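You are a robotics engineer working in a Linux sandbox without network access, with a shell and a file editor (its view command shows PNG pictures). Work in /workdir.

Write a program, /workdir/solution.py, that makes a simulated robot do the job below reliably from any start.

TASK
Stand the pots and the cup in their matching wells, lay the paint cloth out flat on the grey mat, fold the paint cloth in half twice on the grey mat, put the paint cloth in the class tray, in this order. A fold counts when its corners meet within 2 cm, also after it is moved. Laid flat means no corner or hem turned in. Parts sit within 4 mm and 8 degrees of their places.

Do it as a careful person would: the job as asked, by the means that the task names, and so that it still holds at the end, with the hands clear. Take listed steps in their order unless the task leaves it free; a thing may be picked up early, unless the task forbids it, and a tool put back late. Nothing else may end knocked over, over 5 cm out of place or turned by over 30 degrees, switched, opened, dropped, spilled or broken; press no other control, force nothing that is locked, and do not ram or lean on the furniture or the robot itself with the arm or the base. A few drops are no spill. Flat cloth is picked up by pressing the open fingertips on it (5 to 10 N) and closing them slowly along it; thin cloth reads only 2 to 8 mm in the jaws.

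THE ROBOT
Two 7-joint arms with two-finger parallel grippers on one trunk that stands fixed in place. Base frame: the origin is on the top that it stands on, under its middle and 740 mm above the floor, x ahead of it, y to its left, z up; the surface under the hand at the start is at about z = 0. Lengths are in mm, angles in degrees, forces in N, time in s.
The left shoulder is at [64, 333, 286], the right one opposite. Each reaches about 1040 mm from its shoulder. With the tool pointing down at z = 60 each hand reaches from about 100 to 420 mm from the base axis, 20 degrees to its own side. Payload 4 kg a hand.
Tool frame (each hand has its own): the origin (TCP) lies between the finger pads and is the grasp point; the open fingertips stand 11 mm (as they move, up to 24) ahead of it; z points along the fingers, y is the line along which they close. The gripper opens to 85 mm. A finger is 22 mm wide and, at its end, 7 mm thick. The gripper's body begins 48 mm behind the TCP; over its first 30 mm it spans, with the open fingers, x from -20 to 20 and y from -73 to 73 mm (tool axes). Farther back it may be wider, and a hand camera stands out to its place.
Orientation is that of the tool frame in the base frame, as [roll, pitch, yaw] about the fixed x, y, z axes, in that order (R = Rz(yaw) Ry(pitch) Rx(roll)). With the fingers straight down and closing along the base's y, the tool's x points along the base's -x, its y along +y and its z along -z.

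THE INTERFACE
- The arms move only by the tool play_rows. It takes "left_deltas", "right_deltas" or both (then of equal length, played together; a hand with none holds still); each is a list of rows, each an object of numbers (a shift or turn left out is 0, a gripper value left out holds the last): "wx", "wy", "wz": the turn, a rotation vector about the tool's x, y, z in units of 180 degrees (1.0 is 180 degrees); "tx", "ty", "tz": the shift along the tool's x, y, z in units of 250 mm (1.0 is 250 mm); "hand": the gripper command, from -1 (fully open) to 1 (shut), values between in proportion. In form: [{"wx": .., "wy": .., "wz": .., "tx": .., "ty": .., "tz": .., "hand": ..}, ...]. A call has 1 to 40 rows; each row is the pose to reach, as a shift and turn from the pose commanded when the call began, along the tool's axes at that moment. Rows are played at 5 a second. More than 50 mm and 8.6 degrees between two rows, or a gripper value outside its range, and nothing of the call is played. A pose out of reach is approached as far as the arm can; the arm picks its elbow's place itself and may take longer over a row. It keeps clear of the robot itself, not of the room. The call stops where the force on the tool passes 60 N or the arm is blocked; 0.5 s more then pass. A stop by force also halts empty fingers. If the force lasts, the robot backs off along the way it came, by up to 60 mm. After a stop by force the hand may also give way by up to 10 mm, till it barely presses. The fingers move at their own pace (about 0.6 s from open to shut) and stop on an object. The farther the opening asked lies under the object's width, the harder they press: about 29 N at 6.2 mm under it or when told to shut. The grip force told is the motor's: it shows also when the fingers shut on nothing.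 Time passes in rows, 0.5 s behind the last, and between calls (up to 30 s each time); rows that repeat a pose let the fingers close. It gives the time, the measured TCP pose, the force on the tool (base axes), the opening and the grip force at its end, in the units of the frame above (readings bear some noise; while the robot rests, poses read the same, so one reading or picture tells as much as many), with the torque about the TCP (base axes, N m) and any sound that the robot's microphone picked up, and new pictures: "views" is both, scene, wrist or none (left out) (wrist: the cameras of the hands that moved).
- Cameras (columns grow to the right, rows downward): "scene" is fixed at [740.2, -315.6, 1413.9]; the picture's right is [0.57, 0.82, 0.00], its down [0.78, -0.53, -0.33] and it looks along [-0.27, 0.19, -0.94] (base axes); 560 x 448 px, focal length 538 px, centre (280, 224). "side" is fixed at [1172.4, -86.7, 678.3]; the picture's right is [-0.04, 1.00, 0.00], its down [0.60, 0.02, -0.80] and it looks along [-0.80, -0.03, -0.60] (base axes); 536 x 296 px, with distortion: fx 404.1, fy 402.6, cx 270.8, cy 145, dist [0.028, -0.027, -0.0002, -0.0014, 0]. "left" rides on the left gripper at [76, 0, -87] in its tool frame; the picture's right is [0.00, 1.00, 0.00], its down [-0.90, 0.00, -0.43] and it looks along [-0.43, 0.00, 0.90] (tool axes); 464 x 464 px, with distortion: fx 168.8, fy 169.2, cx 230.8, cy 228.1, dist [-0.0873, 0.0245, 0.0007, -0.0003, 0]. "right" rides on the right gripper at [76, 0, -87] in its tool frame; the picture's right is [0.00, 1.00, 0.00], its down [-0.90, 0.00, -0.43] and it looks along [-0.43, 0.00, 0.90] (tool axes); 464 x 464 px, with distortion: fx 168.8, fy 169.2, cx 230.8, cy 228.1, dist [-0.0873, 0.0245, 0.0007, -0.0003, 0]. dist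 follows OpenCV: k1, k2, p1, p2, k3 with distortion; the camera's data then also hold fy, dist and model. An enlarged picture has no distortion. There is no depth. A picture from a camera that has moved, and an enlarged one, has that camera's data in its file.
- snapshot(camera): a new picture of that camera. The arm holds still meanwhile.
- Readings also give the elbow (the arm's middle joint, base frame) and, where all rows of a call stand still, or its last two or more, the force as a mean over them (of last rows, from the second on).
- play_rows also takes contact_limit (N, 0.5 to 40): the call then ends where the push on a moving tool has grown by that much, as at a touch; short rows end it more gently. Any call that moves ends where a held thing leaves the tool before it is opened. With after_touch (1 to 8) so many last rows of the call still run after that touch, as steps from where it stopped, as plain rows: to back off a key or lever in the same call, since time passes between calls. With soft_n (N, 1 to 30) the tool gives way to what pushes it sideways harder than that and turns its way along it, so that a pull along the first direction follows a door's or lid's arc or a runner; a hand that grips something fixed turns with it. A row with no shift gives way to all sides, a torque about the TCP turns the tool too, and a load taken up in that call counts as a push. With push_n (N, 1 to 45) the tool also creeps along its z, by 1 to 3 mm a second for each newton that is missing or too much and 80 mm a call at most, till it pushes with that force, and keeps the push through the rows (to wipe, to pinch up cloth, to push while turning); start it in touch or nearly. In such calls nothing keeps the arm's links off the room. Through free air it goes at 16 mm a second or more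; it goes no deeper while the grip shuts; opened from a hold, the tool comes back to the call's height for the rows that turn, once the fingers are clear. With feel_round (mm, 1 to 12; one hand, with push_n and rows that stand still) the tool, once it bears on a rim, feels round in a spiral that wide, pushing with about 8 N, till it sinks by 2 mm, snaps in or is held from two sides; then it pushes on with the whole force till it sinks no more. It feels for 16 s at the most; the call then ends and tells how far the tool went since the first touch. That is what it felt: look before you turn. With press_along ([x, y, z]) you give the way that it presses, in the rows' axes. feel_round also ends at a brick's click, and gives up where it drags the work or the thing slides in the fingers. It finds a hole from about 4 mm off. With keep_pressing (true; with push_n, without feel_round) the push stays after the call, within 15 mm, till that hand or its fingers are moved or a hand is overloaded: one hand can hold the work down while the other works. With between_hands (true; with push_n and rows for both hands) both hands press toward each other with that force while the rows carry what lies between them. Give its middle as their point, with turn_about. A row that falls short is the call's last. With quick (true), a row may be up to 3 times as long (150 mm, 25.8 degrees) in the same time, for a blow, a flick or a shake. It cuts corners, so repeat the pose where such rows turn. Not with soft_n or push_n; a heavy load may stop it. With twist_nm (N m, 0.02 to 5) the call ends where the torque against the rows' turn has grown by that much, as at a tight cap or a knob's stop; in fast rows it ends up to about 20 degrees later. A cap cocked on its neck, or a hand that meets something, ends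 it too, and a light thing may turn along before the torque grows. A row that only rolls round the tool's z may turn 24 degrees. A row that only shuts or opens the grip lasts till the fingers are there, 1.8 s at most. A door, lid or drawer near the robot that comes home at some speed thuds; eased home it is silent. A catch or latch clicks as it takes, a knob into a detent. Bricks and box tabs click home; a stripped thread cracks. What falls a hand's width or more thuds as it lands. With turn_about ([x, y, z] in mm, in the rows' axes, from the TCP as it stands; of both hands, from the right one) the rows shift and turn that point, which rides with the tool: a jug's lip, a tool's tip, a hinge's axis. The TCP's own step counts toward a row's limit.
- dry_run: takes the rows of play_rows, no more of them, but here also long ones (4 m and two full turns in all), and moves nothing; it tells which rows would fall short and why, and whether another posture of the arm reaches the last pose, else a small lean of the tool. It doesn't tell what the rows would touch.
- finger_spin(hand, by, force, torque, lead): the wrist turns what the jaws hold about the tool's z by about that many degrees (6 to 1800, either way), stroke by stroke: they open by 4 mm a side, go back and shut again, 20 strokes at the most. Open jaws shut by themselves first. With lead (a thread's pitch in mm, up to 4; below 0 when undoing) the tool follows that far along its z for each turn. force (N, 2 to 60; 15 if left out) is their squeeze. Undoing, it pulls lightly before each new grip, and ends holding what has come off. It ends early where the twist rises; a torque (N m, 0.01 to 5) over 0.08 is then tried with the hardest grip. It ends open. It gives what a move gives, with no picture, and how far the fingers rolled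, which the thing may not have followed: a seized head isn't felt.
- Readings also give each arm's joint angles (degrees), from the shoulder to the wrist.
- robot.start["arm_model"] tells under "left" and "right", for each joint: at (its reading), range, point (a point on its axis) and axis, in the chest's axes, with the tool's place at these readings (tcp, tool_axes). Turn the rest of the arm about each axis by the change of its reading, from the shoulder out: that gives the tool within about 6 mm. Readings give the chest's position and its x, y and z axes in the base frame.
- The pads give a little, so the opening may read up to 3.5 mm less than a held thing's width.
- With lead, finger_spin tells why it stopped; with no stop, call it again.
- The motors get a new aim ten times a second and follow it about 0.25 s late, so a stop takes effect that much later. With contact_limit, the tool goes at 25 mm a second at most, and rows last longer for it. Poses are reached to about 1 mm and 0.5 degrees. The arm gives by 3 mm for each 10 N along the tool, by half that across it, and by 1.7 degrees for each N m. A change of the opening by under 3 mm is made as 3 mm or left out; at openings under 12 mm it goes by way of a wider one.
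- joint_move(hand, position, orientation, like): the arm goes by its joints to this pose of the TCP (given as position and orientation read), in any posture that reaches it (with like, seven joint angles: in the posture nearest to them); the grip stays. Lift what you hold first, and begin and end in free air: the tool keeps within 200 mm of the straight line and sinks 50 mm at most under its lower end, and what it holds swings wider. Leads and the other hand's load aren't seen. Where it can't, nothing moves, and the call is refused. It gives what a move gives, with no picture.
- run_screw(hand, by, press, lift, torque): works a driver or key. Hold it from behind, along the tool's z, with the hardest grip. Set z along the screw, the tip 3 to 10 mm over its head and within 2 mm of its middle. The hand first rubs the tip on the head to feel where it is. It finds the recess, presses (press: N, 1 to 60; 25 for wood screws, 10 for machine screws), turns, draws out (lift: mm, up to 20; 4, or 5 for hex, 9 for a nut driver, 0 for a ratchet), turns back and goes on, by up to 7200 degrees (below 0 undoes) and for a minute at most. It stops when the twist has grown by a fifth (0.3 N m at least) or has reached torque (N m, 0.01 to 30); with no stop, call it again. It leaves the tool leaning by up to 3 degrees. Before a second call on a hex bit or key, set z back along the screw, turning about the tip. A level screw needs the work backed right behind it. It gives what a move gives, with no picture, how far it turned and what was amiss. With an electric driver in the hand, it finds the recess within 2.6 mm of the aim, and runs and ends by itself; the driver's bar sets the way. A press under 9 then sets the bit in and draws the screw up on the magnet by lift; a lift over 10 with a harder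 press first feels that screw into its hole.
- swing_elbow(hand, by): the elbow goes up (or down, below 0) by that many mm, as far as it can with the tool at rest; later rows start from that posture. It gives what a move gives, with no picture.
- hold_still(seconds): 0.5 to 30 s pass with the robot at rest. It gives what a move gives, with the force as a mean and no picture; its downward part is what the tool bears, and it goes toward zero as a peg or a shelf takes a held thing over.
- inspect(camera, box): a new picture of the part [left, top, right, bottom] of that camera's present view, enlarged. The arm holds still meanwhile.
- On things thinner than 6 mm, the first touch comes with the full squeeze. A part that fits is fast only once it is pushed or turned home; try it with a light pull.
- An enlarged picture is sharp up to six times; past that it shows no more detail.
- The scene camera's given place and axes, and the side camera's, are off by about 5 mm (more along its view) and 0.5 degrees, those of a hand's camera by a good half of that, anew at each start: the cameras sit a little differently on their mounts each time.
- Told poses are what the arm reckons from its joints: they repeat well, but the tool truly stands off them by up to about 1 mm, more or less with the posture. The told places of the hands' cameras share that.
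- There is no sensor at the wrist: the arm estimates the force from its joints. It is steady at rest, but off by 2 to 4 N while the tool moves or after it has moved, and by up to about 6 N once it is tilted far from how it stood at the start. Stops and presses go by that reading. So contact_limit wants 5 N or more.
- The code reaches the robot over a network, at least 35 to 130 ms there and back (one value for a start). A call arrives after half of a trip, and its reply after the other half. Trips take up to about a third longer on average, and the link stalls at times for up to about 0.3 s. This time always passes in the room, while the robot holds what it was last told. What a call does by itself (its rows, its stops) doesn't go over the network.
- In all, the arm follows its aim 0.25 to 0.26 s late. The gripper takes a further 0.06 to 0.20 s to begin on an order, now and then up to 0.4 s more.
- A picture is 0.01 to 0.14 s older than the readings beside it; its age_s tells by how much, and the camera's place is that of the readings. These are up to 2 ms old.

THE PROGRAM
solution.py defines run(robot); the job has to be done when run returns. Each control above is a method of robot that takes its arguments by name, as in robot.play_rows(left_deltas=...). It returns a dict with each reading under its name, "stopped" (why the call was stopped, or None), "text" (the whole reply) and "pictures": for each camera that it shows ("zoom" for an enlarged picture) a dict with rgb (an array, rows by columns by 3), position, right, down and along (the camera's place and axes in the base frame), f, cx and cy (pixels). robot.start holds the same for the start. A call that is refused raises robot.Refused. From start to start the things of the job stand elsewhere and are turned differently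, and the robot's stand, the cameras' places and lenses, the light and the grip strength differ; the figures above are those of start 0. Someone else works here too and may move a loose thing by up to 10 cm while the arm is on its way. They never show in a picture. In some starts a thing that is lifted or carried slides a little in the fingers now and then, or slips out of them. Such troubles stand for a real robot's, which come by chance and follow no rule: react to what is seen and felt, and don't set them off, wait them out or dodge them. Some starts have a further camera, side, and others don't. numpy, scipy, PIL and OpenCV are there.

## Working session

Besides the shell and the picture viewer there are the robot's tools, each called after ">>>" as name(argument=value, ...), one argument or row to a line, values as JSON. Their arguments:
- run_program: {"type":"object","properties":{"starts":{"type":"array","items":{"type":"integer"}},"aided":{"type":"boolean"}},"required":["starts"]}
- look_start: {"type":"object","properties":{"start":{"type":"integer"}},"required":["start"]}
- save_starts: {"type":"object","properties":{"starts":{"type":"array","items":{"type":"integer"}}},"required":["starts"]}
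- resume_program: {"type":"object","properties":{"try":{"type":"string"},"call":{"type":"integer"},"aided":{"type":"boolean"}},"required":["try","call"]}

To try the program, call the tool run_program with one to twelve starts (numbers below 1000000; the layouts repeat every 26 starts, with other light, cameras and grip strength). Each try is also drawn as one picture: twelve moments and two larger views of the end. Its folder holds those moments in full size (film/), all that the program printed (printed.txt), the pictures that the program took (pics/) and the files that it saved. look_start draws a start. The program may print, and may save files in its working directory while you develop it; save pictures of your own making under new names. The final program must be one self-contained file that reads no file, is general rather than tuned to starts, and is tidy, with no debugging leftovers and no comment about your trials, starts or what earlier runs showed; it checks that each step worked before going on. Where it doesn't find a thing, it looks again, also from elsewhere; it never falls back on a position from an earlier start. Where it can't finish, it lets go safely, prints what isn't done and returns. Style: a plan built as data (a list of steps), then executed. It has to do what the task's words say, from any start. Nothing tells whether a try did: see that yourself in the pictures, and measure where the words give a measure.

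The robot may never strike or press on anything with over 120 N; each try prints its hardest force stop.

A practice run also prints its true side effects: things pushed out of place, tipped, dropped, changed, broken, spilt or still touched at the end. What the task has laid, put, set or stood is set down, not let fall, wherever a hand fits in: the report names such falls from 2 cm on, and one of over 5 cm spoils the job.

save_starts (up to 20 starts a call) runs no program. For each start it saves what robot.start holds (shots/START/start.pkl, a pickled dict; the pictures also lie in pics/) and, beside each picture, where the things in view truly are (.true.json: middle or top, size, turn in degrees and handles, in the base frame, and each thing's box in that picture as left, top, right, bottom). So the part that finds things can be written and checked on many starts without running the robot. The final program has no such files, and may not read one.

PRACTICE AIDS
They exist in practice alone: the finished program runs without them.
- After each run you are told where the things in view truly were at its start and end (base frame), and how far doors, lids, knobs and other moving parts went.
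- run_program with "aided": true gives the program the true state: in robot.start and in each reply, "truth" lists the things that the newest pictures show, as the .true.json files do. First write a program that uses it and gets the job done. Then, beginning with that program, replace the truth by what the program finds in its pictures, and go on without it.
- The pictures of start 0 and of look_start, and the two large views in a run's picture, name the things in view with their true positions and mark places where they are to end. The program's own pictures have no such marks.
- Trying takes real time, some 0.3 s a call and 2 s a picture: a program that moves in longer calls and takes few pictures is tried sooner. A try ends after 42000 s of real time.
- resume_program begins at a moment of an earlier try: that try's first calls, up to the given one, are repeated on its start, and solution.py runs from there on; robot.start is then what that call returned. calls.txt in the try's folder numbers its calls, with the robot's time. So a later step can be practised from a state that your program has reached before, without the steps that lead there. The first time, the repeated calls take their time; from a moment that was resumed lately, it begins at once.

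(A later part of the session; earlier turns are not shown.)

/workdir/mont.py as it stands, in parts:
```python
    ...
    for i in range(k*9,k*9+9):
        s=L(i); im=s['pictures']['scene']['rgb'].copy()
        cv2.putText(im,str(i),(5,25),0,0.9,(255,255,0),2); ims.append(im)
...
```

View /workdir/v/m0.png

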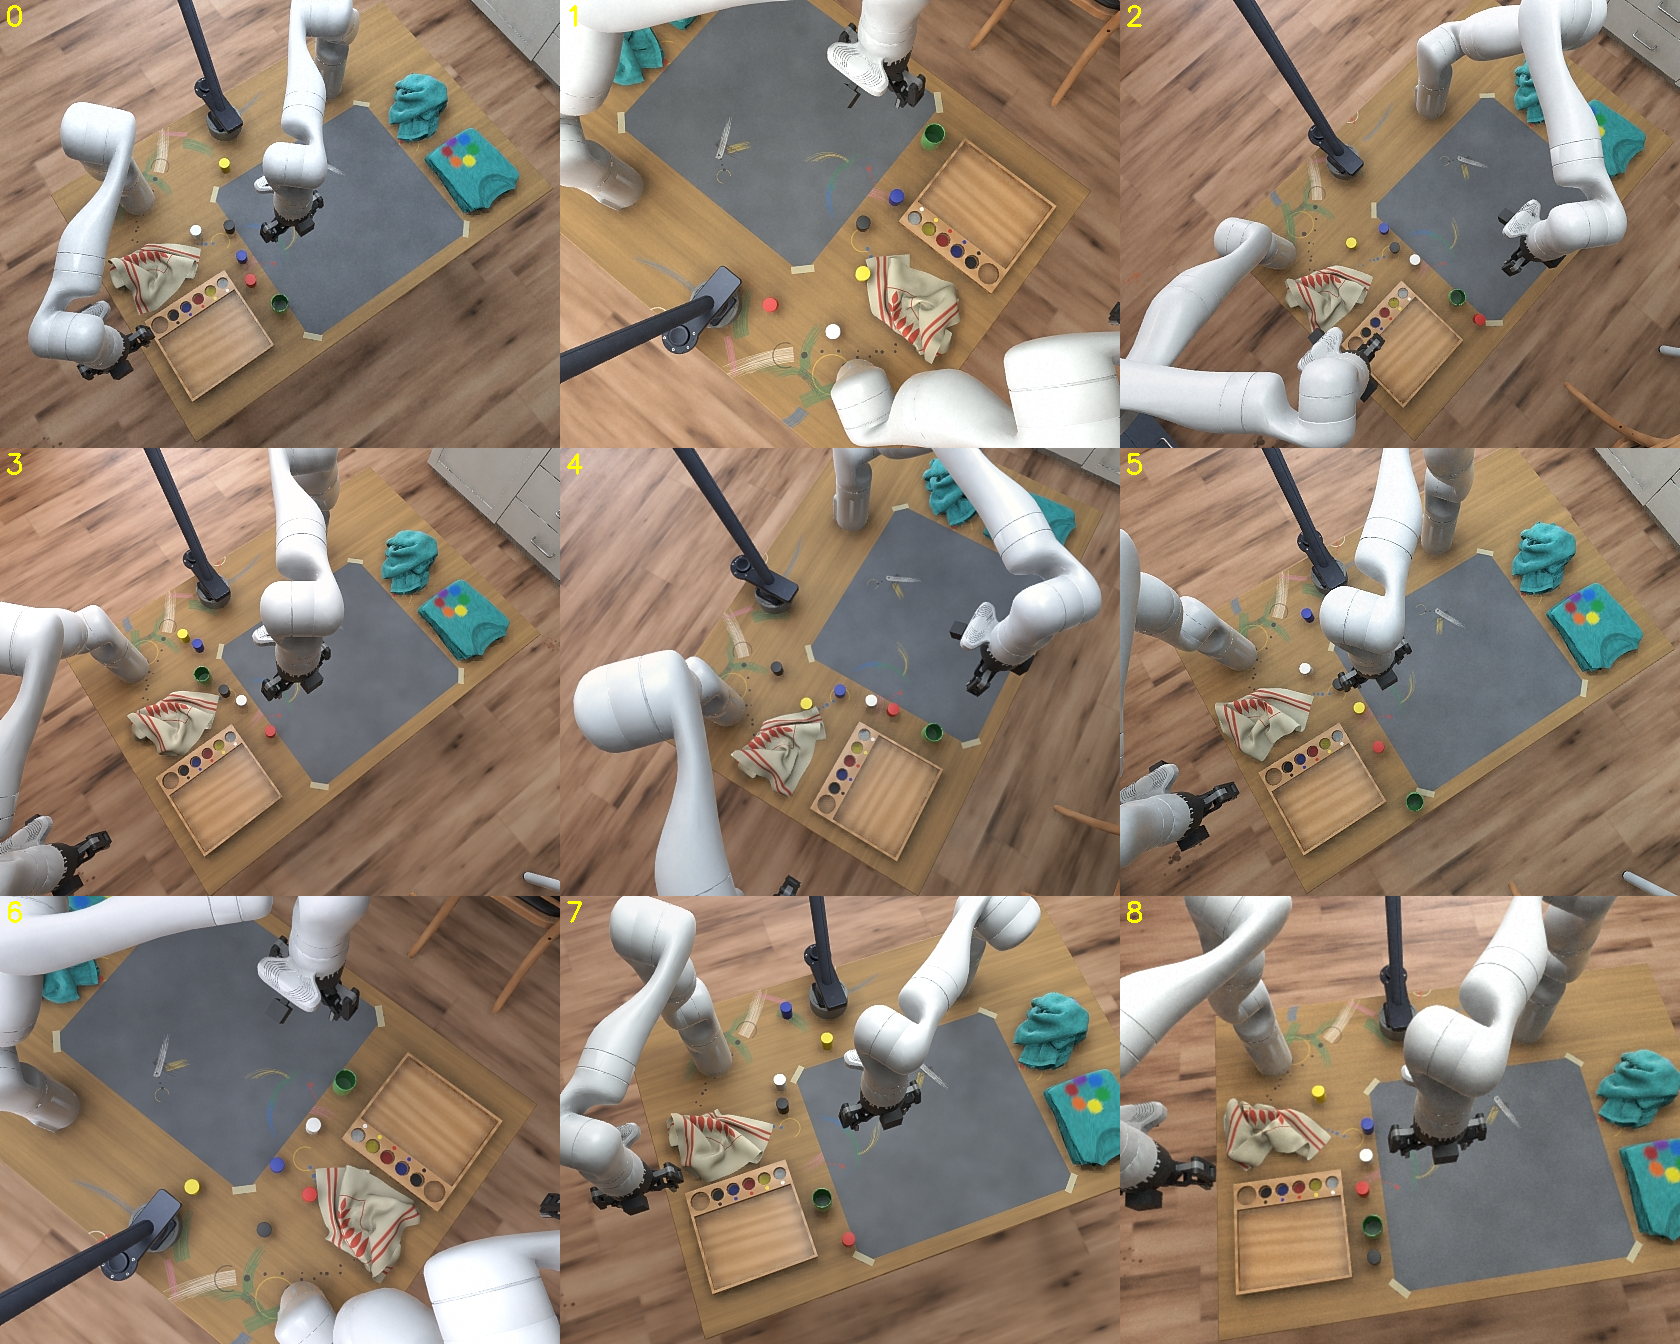

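View /workdir/v/m1.png

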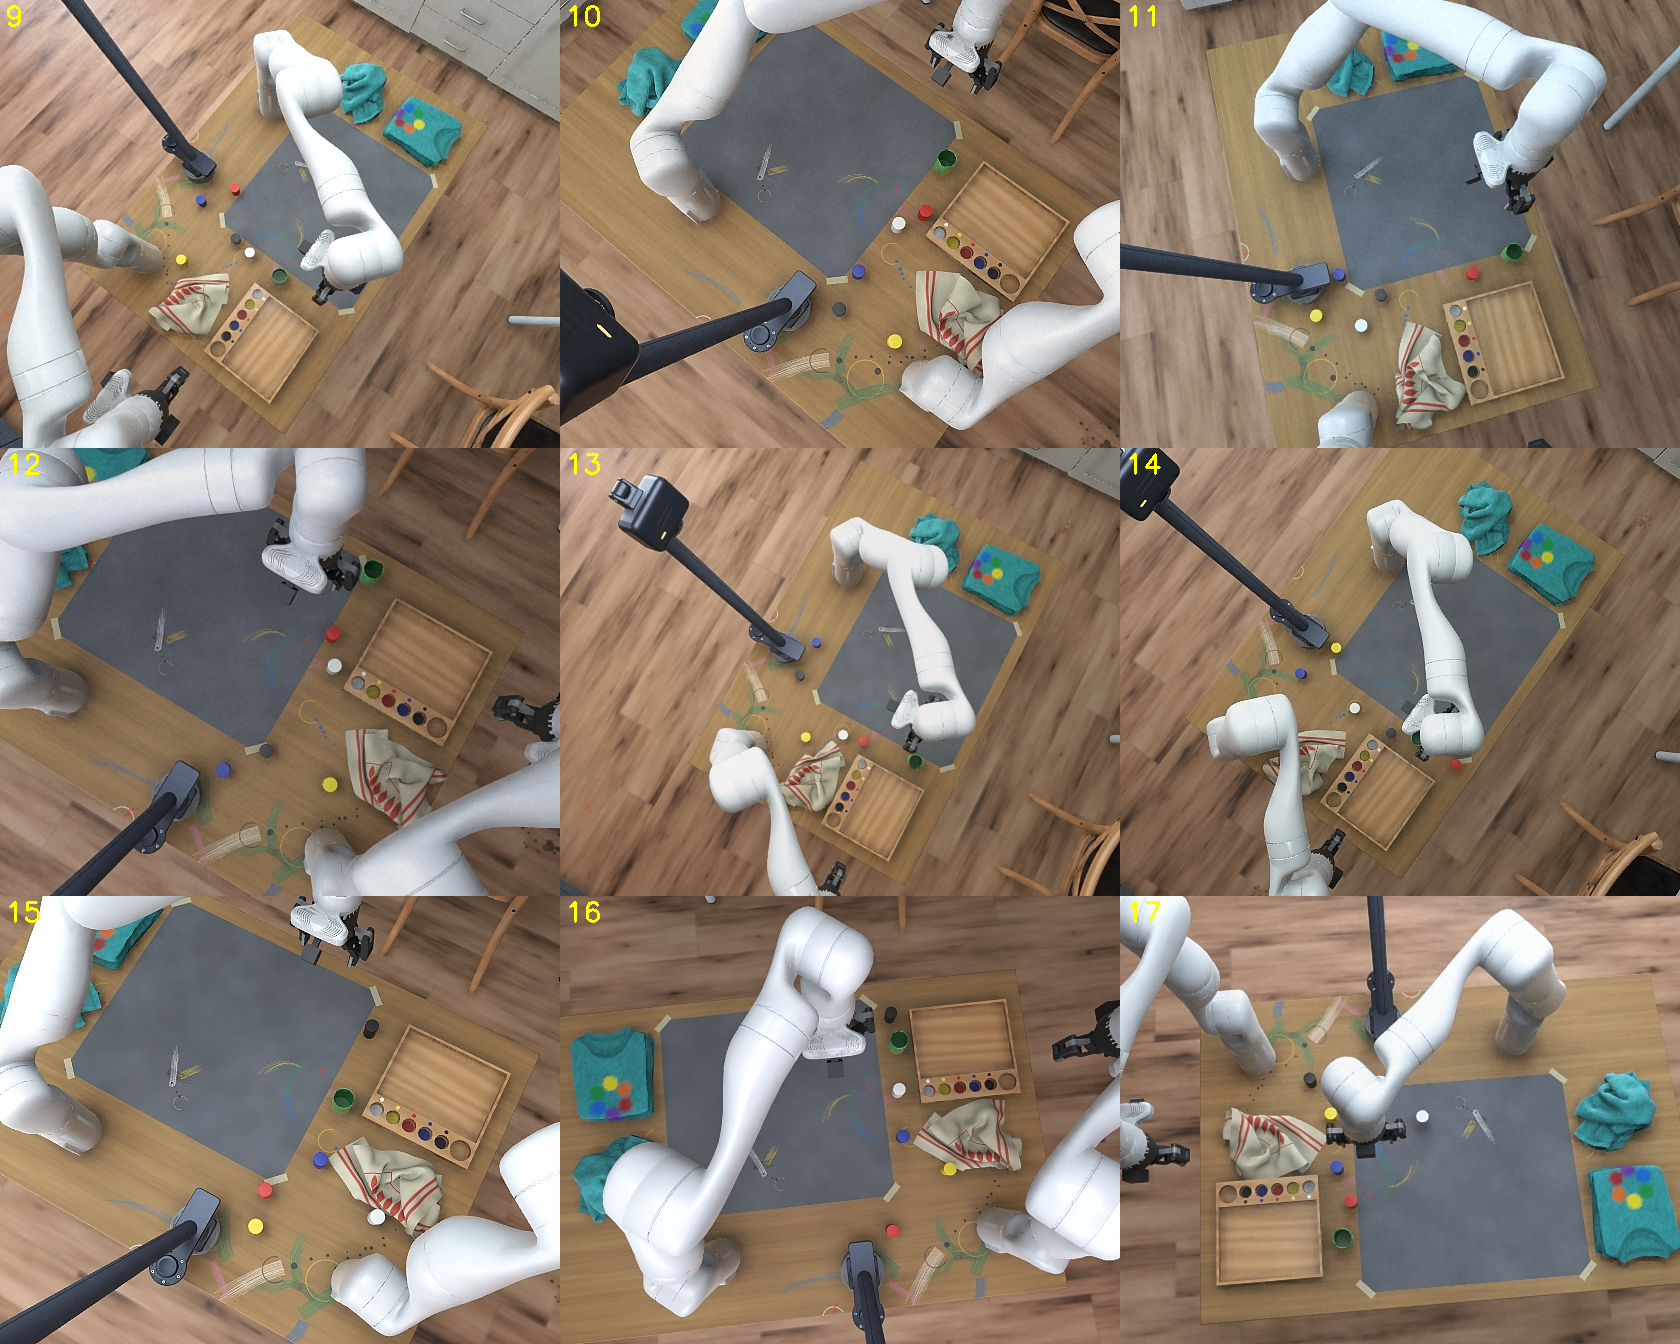

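View /workdir/v/m2.png

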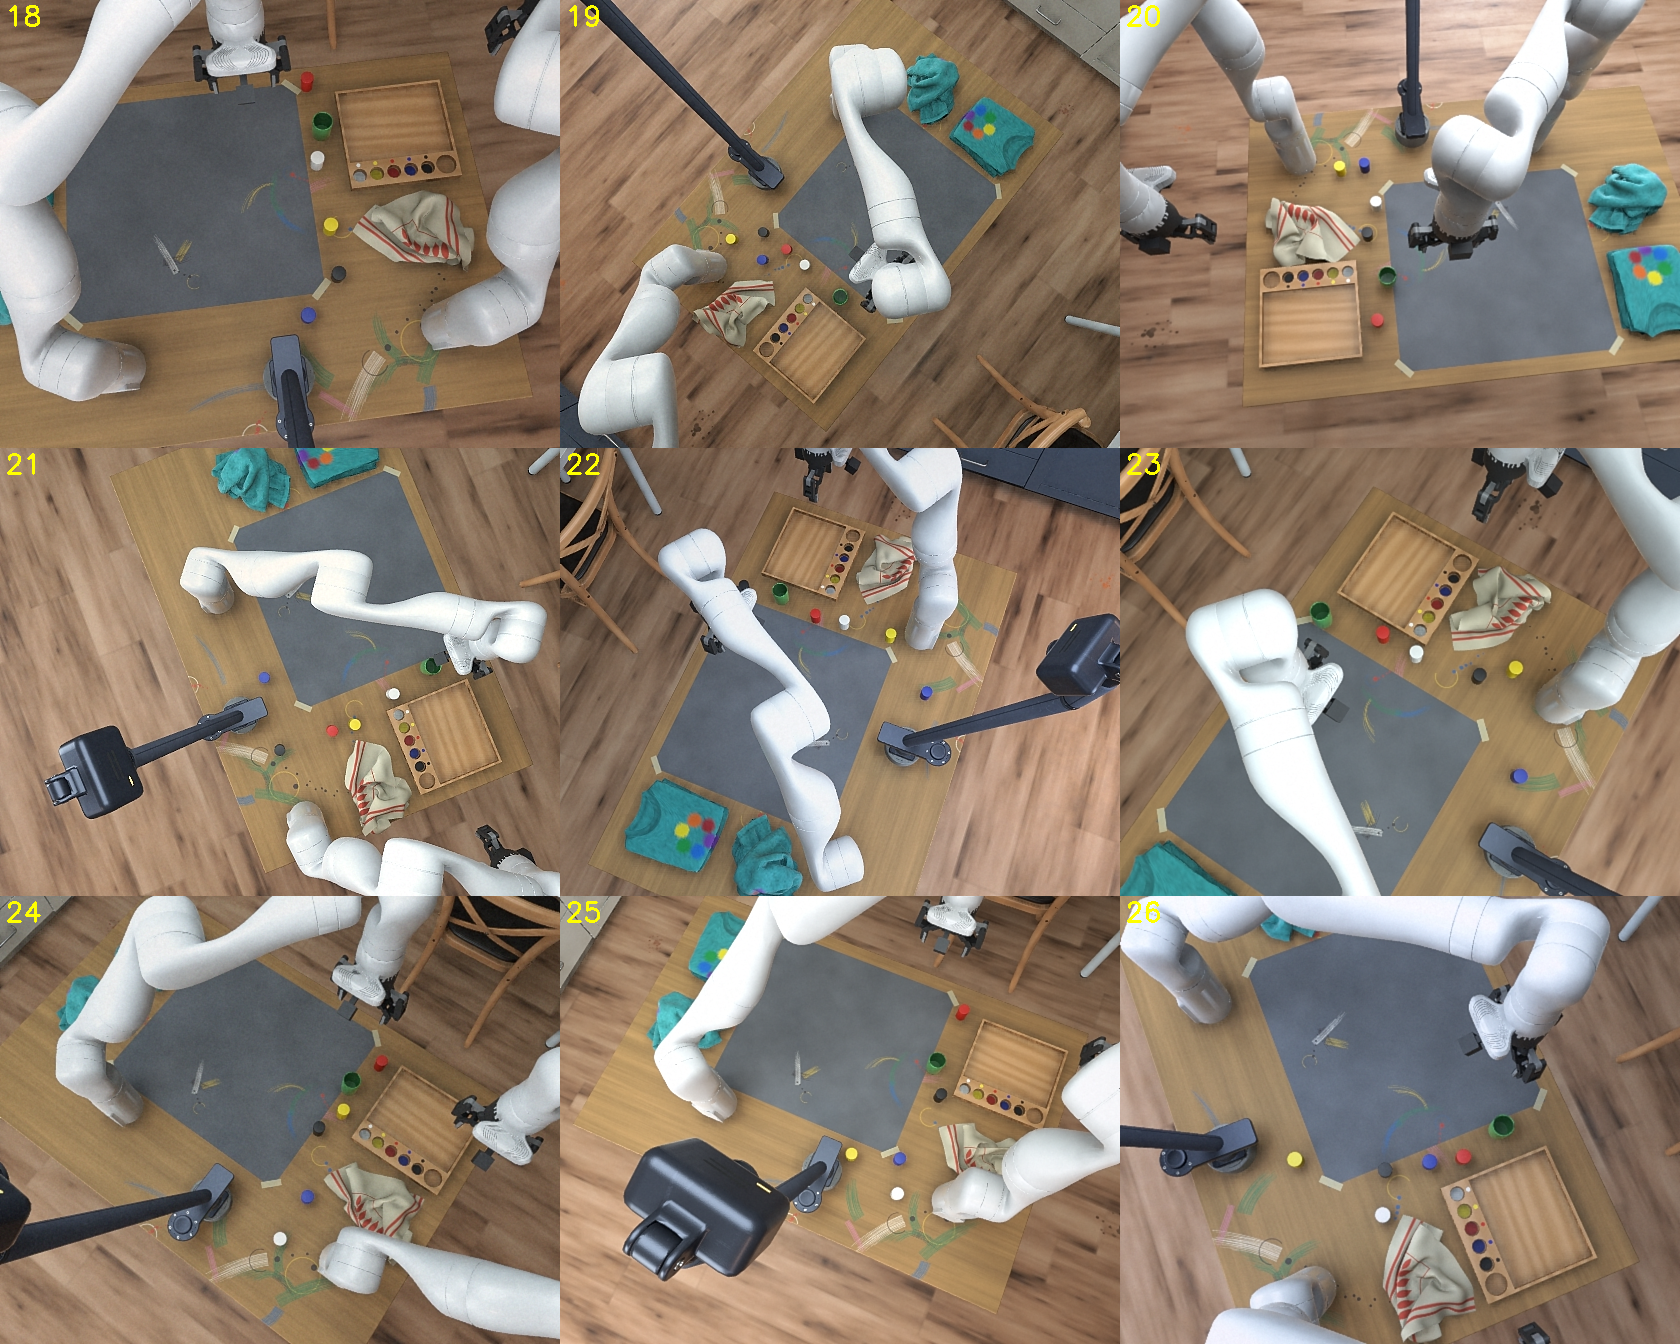

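```bash
cd /workdir; mkdir -p src; cat > src/x_base.py <<'E'
import math, time, pickle
import numpy as np, cv2
from scipy.spatial.transform import Rotation as Rot, Slerp

DOWN = np.diag([-1.0, 1.0, -1.0])
def rz(a): return Rot.from_euler('z', a, degrees=True).as_matrix()
def down(yaw=0.0, tilt=0.0, roll=0.0):
    return rz(yaw) @ Rot.from_euler('y', -tilt, degrees=True).as_matrix() @ Rot.from_euler('x', roll, degrees=True).as_matrix() @ DOWN

class Bot:
    def __init__(s, robot):
        s.r = robot; s.last = robot.start; s.n = 0
    def pose(s, h):
        return np.array(s.last[h + '_position'], float), Rot.from_euler('xyz', s.last[h + '_orientation'], degrees=True).as_matrix()
    def call(s, name, **k):
        r = getattr(s.r, name)(**k)
        if 'left_position' in r: s.last = r
        return r
    def row(s, h, p, R, gap=None):
        p0, R0 = s.pose(h)
        t = R0.T @ (np.asarray(p, float) - p0) / 250
        w = Rot.from_matrix(R0.T @ R).as_rotvec() / math.pi
        d = dict(tx=t[0], ty=t[1], tz=t[2], wx=w[0], wy=w[1], wz=w[2])
        if gap is not None: d['hand'] = float(np.clip(1 - 2 * gap / 85, -1, 1))
        return {k: float(v) for k, v in d.items()}
    def go(s, speed=200, turn=35, hold=0, views=None, opts={}, **T):
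        """T: hand -> list of (p,R,gap) waypoints (same count for both hands)"""
        T = {h: (v if isinstance(v, list) else [v]) for h, v in T.items()}
        cur = {h: s.pose(h) for h in T}; path = {h: [] for h in T}
        for i in range(len(next(iter(T.values())))):
            n = 1; W = {}
            for h in T:
                w = tuple(T[h][i]) + (None,) * 3
                p = cur[h][0] if w[0] is None else np.array(w[0], float); R = cur[h][1] if w[1] is None else w[1]
                W[h] = (p, R, w[2])
                n = max(n, math.ceil(np.linalg.norm(p - cur[h][0]) / (speed / 5)), math.ceil(np.degrees(Rot.from_matrix(cur[h][1].T @ R).magnitude()) / (turn / 5)))
            for h in T:
                p, R, g = W[h]; rv = Rot.from_matrix(cur[h][1].T @ R).as_rotvec()
                for k in range(1, n + 1):
                    path[h].append((cur[h][0] + (p - cur[h][0]) * k / n, cur[h][1] @ Rot.from_rotvec(rv * k / n).as_matrix(), g))
                cur[h] = (p, R)
        for h in T: path[h] += [path[h][-1]] * hold
        return s.play(path, views, **opts)
    def play(s, path, views=None, **opts):
        N = len(next(iter(path.values())))
        for a in range(0, N, 40):
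            k = {h + '_deltas': [s.row(h, *w) for w in path[h][a:a + 40]] for h in path}
            if views and a + 40 >= N: k['views'] = views
            r = s.call('play_rows', **k, **opts)
            if r['stopped']:
                print('stopped:', r['stopped']); break
        return r
    def snap(s, cam): return s.call('snapshot', camera=cam)['pictures'][cam]
    def zoom(s, cam, box): return s.call('inspect', camera=cam, box=[int(b) for b in box])['pictures']['zoom']
    def show(s, tag=''):
        L = s.last
        print(tag, 't', L['t'], *[(h[0], L[h + '_position'], L[h + '_ft_force'], L[h + '_finger_gap'], L[h + '_gripper_force']) for h in ('left', 'right')])
def thing(r, name):
    T = r.get('truth') or []
    if isinstance(T, dict): T = T.get('things', T)
    return [t for t in T if t['name'] == name]
E
cat > src/e1.py <<'E'
def run(robot):
    b = Bot(robot)
    print(type(robot.start['truth']), str(robot.start['truth'])[:300])
    t0=time.time()
    r = b.go(right=([330,-400,200], down(0)), left=([420,250,350], down(0)), views='both')
    print(r['text']); print(list(r), list(r['pictures']), time.time()-t0)
    z = b.zoom('right',[100,0,364,264]); print({k:(v if k!='rgb' else v.shape) for k,v in z.items()}, time.time()-t0)
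    r = b.go(right=([470,-362,110], down(0)), views='wrist')
    z = b.zoom('right',[110,20,354,264]); print({k:(v if k!='rgb' else v.shape) for k,v in z.items()}, time.time()-t0)
    z = b.zoom('right',[110,60,354,200]); print({k:(v if k!='rgb' else v.shape) for k,v in z.items()}, time.time()-t0)
    r=b.call('inspect', camera='scene', box=[100,200,300,400]); print(r['text'], list(r))
    for p in ([90,0,30],[84,64,30],[-9,-161,30],[14,-86,30],[650,-127,30],[170,380,5],[650,480,5],[650,-100,5],[120,200,5]):
      for h in ('left','right'):
        for yaw in (0,90,-90):
            p0,R0=b.pose(h)
            rows=[b.row(h,[p[0],p[1],250],down(yaw)), b.row(h,p,down(yaw))]
            r=robot.dry_run(**{h+'_deltas':rows}); print(p,h,yaw,r['text'][:300].replace('\n',' | '))
    print(list(r), time.time()-t0)
E
cat src/x_base.py src/e1.py > solution.py
```

```text
(no output)
```

>>> run_program(
  starts=[0],
  aided=true,
)

```text
start 0: the program ran to its end; ended at 13 s after 60 calls; force stops 0; side effects: none; picture: runs/003_start0/film.png
truly, at the start (base frame, mm): white class paint pot middle [245.0, -245.0, 22.0], turned -40.0 degrees; yellow class paint pot middle [120.0, -74.0, 22.0], turned -73.0 degrees; red class paint pot middle [442.0, -197.0, 22.0], turned -99.0 degrees; blue class paint pot middle [374.0, -181.0, 22.0], turned -54.0 degrees; black class paint pot middle [283.0, -163.0, 22.0], turned -77.0 degrees; green rinsing cup middle [539.0, -170.0, 30.0], turned -109.0 degrees; paint cloth middle [259.0, -411.0, 21.0], its own corners [[284.0, -421.0, 1.0], [195.0, -478.0, 1.0], [350.0, -474.0, 1.0], [284.0, -260.0, 2.0]], 28% lying open; grey mat top [410.0, 120.0, 0.0], turned -90.0 degrees; class tray top [522.0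, -362.0, 6.0], turned -90.0 degrees; class tray middle [495.0, -362.0, 10.0], turned -90.0 degrees
truly, at the end (base frame, mm): white class paint pot middle [245.0, -245.0, 22.0], turned -40.0 degrees; yellow class paint pot middle [120.0, -74.0, 22.0], turned -73.0 degrees; red class paint pot middle [442.0, -197.0, 22.0], turned -99.0 degrees; blue class paint pot middle [374.0, -181.0, 22.0], turned -54.0 degrees; black class paint pot middle [283.0, -163.0, 22.0], turned -77.0 degrees; green rinsing cup middle [539.0, -170.0, 30.0], turned -109.0 degrees; paint cloth middle [259.0, -411.0, 21.0], its own corners [[284.0, -421.0, 1.0], [195.0, -478.0, 1.0], [350.0, -474.0, 1.0], [284.0, -260.0, 2.0]], 28% lying open; grey mat top [410.0, 120.0, 0.0], turned -90.0 degrees; class tray top [522.0, -362.0, 6.0], turned -90.0 degrees; class tray middle [495.0, -362.0, 10.0], turned -90.0 degrees; folded teal t-shirt middle [531.0, 505.0, 31.0], turned -89.0 degrees; folded teal t-shirt middle [530.0, 497.0, 10.0], turned -91.0 degrees; teal t-shirt middle [274.0, 513.0, 31.0], its own corners (two of the hem, then the upper outer ends) [[197.0, 506.0, 1.0], [269.0, 516.0, 1.0], [325.0, 412.0, 1.0], [220.0, 588.0, 1.0]], the middle of its top edge [359.0, 489.0, 5.0], 20% lying open
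t by 346.0 mm and 36.0 degrees; no clear posture reaches the last pose from here)
[650, 480, 5] right -90 right hand would fall short: row 1, 2 (row 1: joint 6, 7 at its end (1 is at the shoulder); short by 617.0 mm and 64.0 degrees; no clear posture reaches the last pose from here)
[650, -100, 5] left 0 left hand would fall short: row 1, 2 (row 1: joint 4 at its end (1 is at the shoulder); short by 59.0 mm and 0.0 degrees; another posture of the arm reaches the last pose)
[650, -100, 5] left 90 left hand would fall short: row 1, 2 (row 1: joint 4 at its end (1 is at the shoulder); short by 58.0 mm and 12.0 degrees; another posture of the arm reaches the last pose)
[650, -100, 5] left -90 left hand would fall short: row 1, 2 (row 1: joint 6, 7 at its end (1 is at the shoulder); short by 150.0 mm and 32.0 degrees; another posture of the arm reaches the last pose)
[650, -100, 5] right 0 every row is in reach
[650, -100, 5] right 90 every row is in reach
[650, -100, 5] right -90 right hand would fall short: row 1, 2 (row 1: joint 6, 7 at its end (1 is at the shoulder); short by 187.0 mm and 48.0 degrees; another posture of the arm reaches the last pose)
[120, 200, 5] left 0 left hand would fall short: row 2 (row 2: joint 4 at its end (1 is at the shoulder); short by 159.0 mm and 0.0 degrees; no clear posture reaches the last pose from here; it does with the tool turned by [0.0, 30.0, 0.0] degrees about the base axes)
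[120, 200, 5] left 90 left hand would fall short: row 2 (row 2: joint 4 at its end (1 is at the shoulder); short by 159.0 mm and 0.0 degrees; no clear posture reaches the last pose from here; it does with the tool turned by [0.0, 30.0, 0.0] degrees about the base axes)
[120, 200, 5] left -90 left hand would fall short: row 2 (row 2: the arm would meet the robot's body; short by 225.0 mm and 0.0 degrees; no clear posture reaches the last pose from here; it does with the tool turned by [0.0, 30.0, 0.0] degrees about the base axes)
[120, 200, 5] right 0 right hand would fall short: row 1, 2 (row 1: the arm would meet the robot's body; short by 273.0 mm and 0.0 degrees; another posture of the arm reaches the last pose)
[120, 200, 5] right 90 every row is in reach
[120, 200, 5] right -90 right hand would fall short: row 1, 2 (row 1: joint 6, 7 at its end (1 is at the shoulder); short by 375.0 mm and 50.0 degrees; another posture of the arm reaches the last pose)
['stopped', 'text', 'right hand would fall short', 'truth', 'pictures'] 76.84982490539551
```

```bash
cd /workdir; ls runs/003_start0 runs/003_start0/pics; cut -c1-260 runs/003_start0/printed.txt | head -90; head -8 runs/003_start0/calls.txt
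```

```text
runs/003_start0:
calls.txt
film
film.png
pics
printed.txt
solution.py

runs/003_start0/pics:
000_left.json
000_left.png
000_right.json
000_right.png
000_scene.json
000_scene.png
000_side.json
000_side.png
001_left.json
001_left.png
001_right.json
001_right.png
001_scene.json
001_scene.png
002_zoom.json
002_zoom.png
003_right.json
003_right.png
004_zoom.json
004_zoom.png
005_zoom.json
005_zoom.png
006_zoom.json
006_zoom.png
<class 'list'> [{'name': 'white class paint pot', 'centre': [245.0, -245.0, 22.0], 'size': [30.0, 30.0, 44.0], 'yaw': -40.0, 'tilt': 0, 'foot_top_z': [0.0, 44.0]}, {'name': 'yellow class paint pot', 'centre': [120.0, -74.0, 22.0], 'size': [30.0, 30.0, 44.0], '
t: 3.2
left_position: [419.6, 248.9, 349.4]
left_orientation: [180.0, 0.1, -180.0]
left_ft_force: [-0.1, 0.0, -0.9]
left_torque: [0.06, -0.21, -0.06]
left_finger_gap: 85.1
left_gripper_force: 0.1
left_joint angles: [25.9, 7.6, 15.6, 90.7, -2.0, 82.0, 169.9]
left_elbow: [114.0, 310.1, 702.9]
right_position: [329.7, -400.4, 200.3]
right_orientation: [-180.0, 0.0, -180.0]
right_ft_force: [-0.1, 0.3, -0.3]
right_torque: [-0.05, 0.01, 0.08]
right_finger_gap: 85.1
right_gripper_force: 0.0
right_joint angles: [28.0, 4.5, 46.4, 125.2, -4.2, 51.8, -159.2]
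right_elbow: [97.2, -319.0, 704.9]
left joints allow a turn about the tool's z of: [0.0, -360.0]
right joints allow a turn about the tool's z of: [100.0, -340.0]
chest position: [0.0, -0.0, 285.7]
chest axes: [[1.0, 0.0, 0.0], [0.0, 1.0, 0.0], [0.0, 0.0, 1.0]]
['stopped', 'text', 't', 'left_position', 'left_orientation', 'left_ft_force', 'left_torque', 'left_finger_gap', 'left_gripper_force', 'left_joint angles', 'left_elbow', 'right_position', 'right_orientation', 'right_ft_force', 'right_torque', 'right_finger_gap
{'position': array([ 253.8, -402.2,  287.1]), 'right': array([-0.0014,  1.    , -0.0012]), 'down': array([0.9038, 0.0018, 0.428 ]), 'along': array([ 4.280e-01, -5.000e-04, -9.038e-01]), 'f': 275.5, 'cx': 229.5, 'cy': 402.4, 'age_s': 0.048, 'rgb': (464, 464, 3)
{'position': array([ 394.2, -363.6,  196.6]), 'right': array([-0.0015,  1.    , -0.0011]), 'down': array([0.9042, 0.0019, 0.427 ]), 'along': array([ 4.270e-01, -3.000e-04, -9.042e-01]), 'f': 297.7, 'cx': 229.4, 'cy': 397.9, 'age_s': 0.048, 'rgb': (464, 464, 3)
{'position': array([ 394.1, -363.6,  196.6]), 'right': array([-0.0015,  1.    , -0.001 ]), 'down': array([0.904 , 0.0018, 0.4275]), 'along': array([ 4.275e-01, -2.000e-04, -9.040e-01]), 'f': 295.6, 'cx': 229.3, 'cy': 416.3, 'age_s': 0.031, 'rgb': (464, 464, 3)
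2.24 times; it has an f, cx and cy of its own ['stopped', 'text', '2.24 times; it has an f, cx and cy of its own', 'truth', 'pictures']
[90, 0, 30] left 0 left hand would fall short: row 2 (row 2: the arm would meet the robot's body; short by 66.0 mm and 0.0 degrees; no clear posture reaches the last pose from here; it does with the tool turned by [-11.0, 11.0, 0.0] degrees about the base axes
[90, 0, 30] left 90 left hand would fall short: row 2 (row 2: the arm would meet the robot's body; short by 43.0 mm and 0.0 degrees; no clear posture reaches the last pose from here)
[90, 0, 30] left -90 left hand would fall short: row 2 (row 2: the arm would meet the robot's body; short by 41.0 mm and 0.0 degrees; no clear posture reaches the last pose from here)
[90, 0, 30] right 0 right hand would fall short: row 1, 2 (row 1: the arm would meet the robot's body; short by 159.0 mm and 0.0 degrees; no clear posture reaches the last pose from here; it does with the tool turned by [-11.0, 11.0, 0.0] degrees about the bas
[90, 0, 30] right 90 right hand would fall short: row 2 (row 2: the arm would meet the robot's body; short by 44.0 mm and 0.0 degrees; no clear posture reaches the last pose from here)
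[90, 0, 30] right -90 right hand would fall short: row 1, 2 (row 1: joint 6, 7 at its end (1 is at the shoulder); short by 226.0 mm and 38.0 degrees; no clear posture reaches the last pose from here)
[84, 64, 30] left 0 every row is in reach
[84, 64, 30] left 90 every row is in reach
[84, 64, 30] left -90 every row is in reach
[84, 64, 30] right 0 right hand would fall short: row 1, 2 (row 1: the arm would meet the robot's body; short by 222.0 mm and 0.0 degrees; another posture of the arm reaches the last pose)
[84, 64, 30] right 90 every row is in reach
[84, 64, 30] right -90 right hand would fall short: row 1, 2 (row 1: joint 6, 7 at its end (1 is at the shoulder); short by 277.0 mm and 43.0 degrees; another posture of the arm reaches the last pose)
[-9, -161, 30] left 0 every row is in reach
[-9, -161, 30] left 90 every row is in reach
[-9, -161, 30] left -90 every row is in reach
[-9, -161, 30] right 0 right hand would fall short: row 1, 2 (row 1: the arm would meet the robot's body; short by 238.0 mm and 0.0 degrees; no clear posture reaches the last pose from here; it does with the tool turned by [-15.0, 0.0, 0.0] degrees about the b
[-9, -161, 30] right 90 right hand would fall short: row 1, 2 (row 1: the arm would meet the robot's body; short by 194.0 mm and 33.0 degrees; no clear posture reaches the last pose from here; it does with the tool turned by [-11.0, -11.0, 0.0] degrees about t
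[-9, -161, 30] right -90 right hand would fall short: row 1, 2 (row 1: the arm would meet the robot's body; short by 242.0 mm and 41.0 degrees; no clear posture reaches the last pose from here; it does with the tool turned by [-11.0, -11.0, 0.0] degrees about 
[14, -86, 30] left 0 left hand would fall short: row 2 (row 2: the arm would meet the robot's body; short by 81.0 mm and 0.0 degrees; no clear posture reaches the last pose from here)
[14, -86, 30] left 90 every row is in reach
[14, -86, 30] left -90 left hand would fall short: row 2 (row 2: the arm would meet the robot's body; short by 78.0 mm and 0.0 degrees; no clear posture reaches the last pose from here; it does with the tool turned by [0.0, 15.0, 0.0] degrees about the base ax
[14, -86, 30] right 0 right hand would fall short: row 1, 2 (row 1: joint 6, 7 at its end (1 is at the shoulder); short by 17.0 mm and 0.0 degrees; no clear posture reaches the last pose from here)
[14, -86, 30] right 90 every row is in reach
[14, -86, 30] right -90 right hand would fall short: row 1, 2 (row 1: the arm would meet the robot's body; short by 241.0 mm and 40.0 degrees; no clear posture reaches the last pose from here; it does with the tool turned by [0.0, 15.0, 0.0] degrees about the 
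[650, -127, 30] left 0 left hand would fall short: row 1, 2 (row 1: joint 4 at its end (1 is at the shoulder); short by 78.0 mm and 0.0 degrees; no clear posture reaches the last pose from here; it does with the tool turned by [-11.0, -11.0, 0.0] degrees about
[650, -127, 30] left 90 left hand would fall short: row 1, 2 (row 1: joint 4 at its end (1 is at the shoulder); short by 79.0 mm and 15.0 degrees; no clear posture reaches the last pose from here; it does with the tool turned by [-11.0, -11.0, 0.0] degrees abo
[650, -127, 30] left -90 left hand would fall short: row 1, 2 (row 1: joint 6, 7 at its end (1 is at the shoulder); short by 160.0 mm and 32.0 degrees; no clear posture reaches the last pose from here; it does with the tool turned by [-11.0, -11.0, 0.0] degree
[650, -127, 30] right 0 every row is in reach
[650, -127, 30] right 90 every row is in reach
[650, -127, 30] right -90 right hand would fall short: row 1, 2 (row 1: joint 6, 7 at its end (1 is at the shoulder); short by 172.0 mm and 47.0 degrees; another posture of the arm reaches the last pose)
[170, 380, 5] left 0 left hand would fall short: row 2 (row 2: the arm would meet the robot's body; short by 245.0 mm and 0.0 degrees; no clear posture reaches the last pose from here; it does with the tool turned by [-30.0, 0.0, 0.0] degrees about the base ax
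[170, 380, 5] left 90 left hand would fall short: row 2 (row 2: joint 4 at its end (1 is at the shoulder); short by 179.0 mm and 0.0 degrees; no clear posture reaches the last pose from here; it does with the tool turned by [-30.0, 0.0, 0.0] degrees about the 
[170, 380, 5] left -90 left hand would fall short: row 1, 2 (row 1: the arm would meet the robot's body; short by 29.0 mm and 9.0 degrees; no clear posture reaches the last pose from here; it does with the tool turned by [0.0, 30.0, 0.0] degrees about the base
[170, 380, 5] right 0 right hand would fall short: row 1, 2 (row 1: joint 6, 7 at its end (1 is at the shoulder); short by 347.0 mm and 0.0 degrees; no clear posture reaches the last pose from here)
[170, 380, 5] right 90 right hand would fall short: row 1, 2 (row 1: the arm would meet the other arm; short by 78.0 mm and 8.0 degrees; no clear posture reaches the last pose from here)
[170, 380, 5] right -90 right hand would fall short: row 1, 2 (row 1: joint 6, 7 at its end (1 is at the shoulder); short by 513.0 mm and 57.0 degrees; no clear posture reaches the last pose from here)
[650, 480, 5] left 0 every row is in reach
[650, 480, 5] left 90 every row is in reach
[650, 480, 5] left -90 left hand would fall short: row 1, 2 (row 1: joint 6, 7 at its end (1 is at the shoulder); short by 172.0 mm and 45.0 degrees; another posture of the arm reaches the last pose)
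[650, 480, 5] right 0 right hand would fall short: row 1, 2 (row 1: joint 7 at its end (1 is at the shoulder); short by 484.0 mm and 1.0 degrees; no clear posture reaches the last pose from here)
[650, 480, 5] right 90 right hand would fall short: row 1, 2 (row 1: joint 4 at its end (1 is at the shoulder); short by 346.0 mm and 36.0 degrees; no clear posture reaches the last pose from here)
[650, 480, 5] right -90 right hand would fall short: row 1, 2 (row 1: joint 6, 7 at its end (1 is at the shoulder); short by 617.0 mm and 64.0 degrees; no clear posture reaches the last pose from here)
[650, -100, 5] left 0 left hand would fall short: row 1, 2 (row 1: joint 4 at its end (1 is at the shoulder); short by 59.0 mm and 0.0 degrees; another posture of the arm reaches the last pose)
[650, -100, 5] left 90 left hand would fall short: row 1, 2 (row 1: joint 4 at its end (1 is at the shoulder); short by 58.0 mm and 12.0 degrees; another posture of the arm reaches the last pose)
[650, -100, 5] left -90 left hand would fall short: row 1, 2 (row 1: joint 6, 7 at its end (1 is at the shoulder); short by 150.0 mm and 32.0 degrees; another posture of the arm reaches the last pose)
[650, -100, 5] right 0 every row is in reach
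[650, -100, 5] right 90 every row is in reach
[650, -100, 5] right -90 right hand would fall short: row 1, 2 (row 1: joint 6, 7 at its end (1 is at the shoulder); short by 187.0 mm and 48.0 degrees; another posture of the arm reaches the last pose)
[120, 200, 5] left 0 left hand would fall short: row 2 (row 2: joint 4 at its end (1 is at the shoulder); short by 159.0 mm and 0.0 degrees; no clear posture reaches the last pose from here; it does with the tool turned by [0.0, 30.0, 0.0] degrees about the ba
[120, 200, 5] left 90 left hand would fall short: row 2 (row 2: joint 4 at its end (1 is at the shoulder); short by 159.0 mm and 0.0 degrees; no clear posture reaches the last pose from here; it does with the tool turned by [0.0, 30.0, 0.0] degrees about the b
[120, 200, 5] left -90 left hand would fall short: row 2 (row 2: the arm would meet the robot's body; short by 225.0 mm and 0.0 degrees; no clear posture reaches the last pose from here; it does with the tool turned by [0.0, 30.0, 0.0] degrees about the base a
[120, 200, 5] right 0 right hand would fall short: row 1, 2 (row 1: the arm would meet the robot's body; short by 273.0 mm and 0.0 degrees; another posture of the arm reaches the last pose)
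[120, 200, 5] right 90 every row is in reach
[120, 200, 5] right -90 right hand would fall short: row 1, 2 (row 1: joint 6, 7 at its end (1 is at the shoulder); short by 375.0 mm and 50.0 degrees; another posture of the arm reaches the last pose)
['stopped', 'text', 'right hand would fall short', 'truth', 'pictures'] 76.84982490539551
1 3.2 s play_rows
2 3.4 s inspect
3 5.1 s play_rows
4 5.3 s inspect
5 5.4 s inspect
6 5.6 s inspect
7 5.7 s dry_run
8 5.9 s dry_run
```

```bash
cd /workdir; cat > tile.py <<'E'
import sys,cv2,numpy as np
# tile.py out cols scale files...
out,cols,sc=sys.argv[1],int(sys.argv[2]),float(sys.argv[3]); F=sys.argv[4:]
ims=[cv2.imread(f) for f in F]
ims=[cv2.resize(i,None,fx=sc,fy=sc,interpolation=cv2.INTER_AREA if sc<1 else cv2.INTER_CUBIC) for i in ims]
H=max(i.shape[0] for i in ims);W=max(i.shape[1] for i in ims)
rows=(len(ims)+cols-1)//cols
M=np.zeros((rows*H,cols*W,3),np.uint8)
for k,(i,f) in enumerate(zip(ims,F)):
    cv2.putText(i,f.split('/')[-1][:-4],(3,14),0,0.45,(0,255,255),1)
    M[k//cols*H:k//cols*H+i.shape[0],k%cols*W:k%cols*W+i.shape[1]]=i
cv2.imwrite(out,M)
E
cd runs/003_start0/pics; python3 /workdir/tile.py /workdir/v/a.png 3 1.0 001_right.png 002_zoom.png 003_right.png 004_zoom.png 006_zoom.png 001_left.png
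```

```text
(no output)
```

View /workdir/v/a.png

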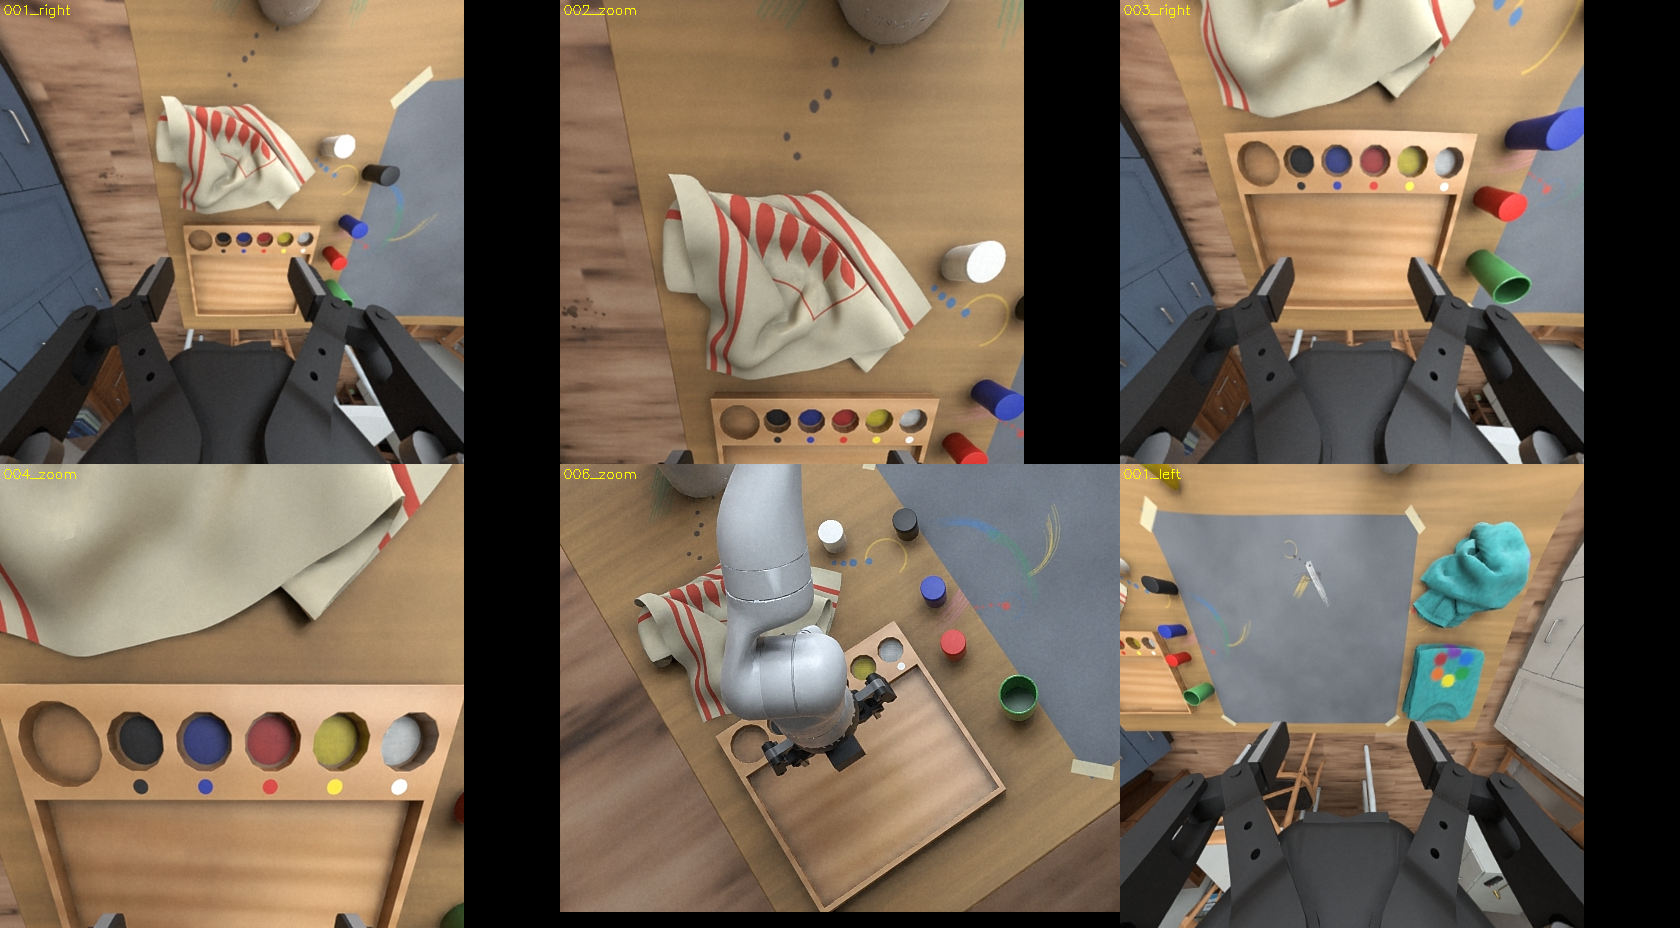

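```bash
cd /workdir; cat > src/e2.py <<'E'
def cl(r):
    for t in thing(r,'paint cloth'): print('   cloth',{k:v for k,v in t.items() if k not in('name','box')})
def run(robot):
    b = Bot(robot); t0=time.time()
    r = b.go(right=([340,-465,150], down(90),60), left=([420,300,350], down(0)))
    r = b.go(right=([335,-465,40], down(90),60), views='wrist'); b.show(); cl(r)
    r = b.go(right=([335,-465,0], down(90),60), speed=25, opts=dict(contact_limit=6)); b.show(); print(r['text'])
    p,R=b.pose('right')
    r = b.play({'right':[(p,R,60-6*k) for k in range(11)]+[(p,R,0)]*2}, views='wrist', push_n=7); b.show(); cl(r); print(time.time()-t0)
    r = b.go(right=([335,-465,120], down(90)), speed=100, views='both'); b.show(); cl(r); print(time.time()-t0)
    r = b.go(right=([335,-465,520], down(90)), speed=150, views='both'); b.show(); cl(r); print(time.time()-t0)
    r = b.go(right=([420,-50,520], down(90)), left=([420,350,330], down(90,-80)), speed=150, hold=5, views='both'); b.show(); cl(r); print(time.time()-t0)
    print(b.last['text'])
    r=b.call('snapshot',camera='side'); cl(r)
E
cat src/x_base.py src/e2.py > solution.py
```

```text
(no output)
```

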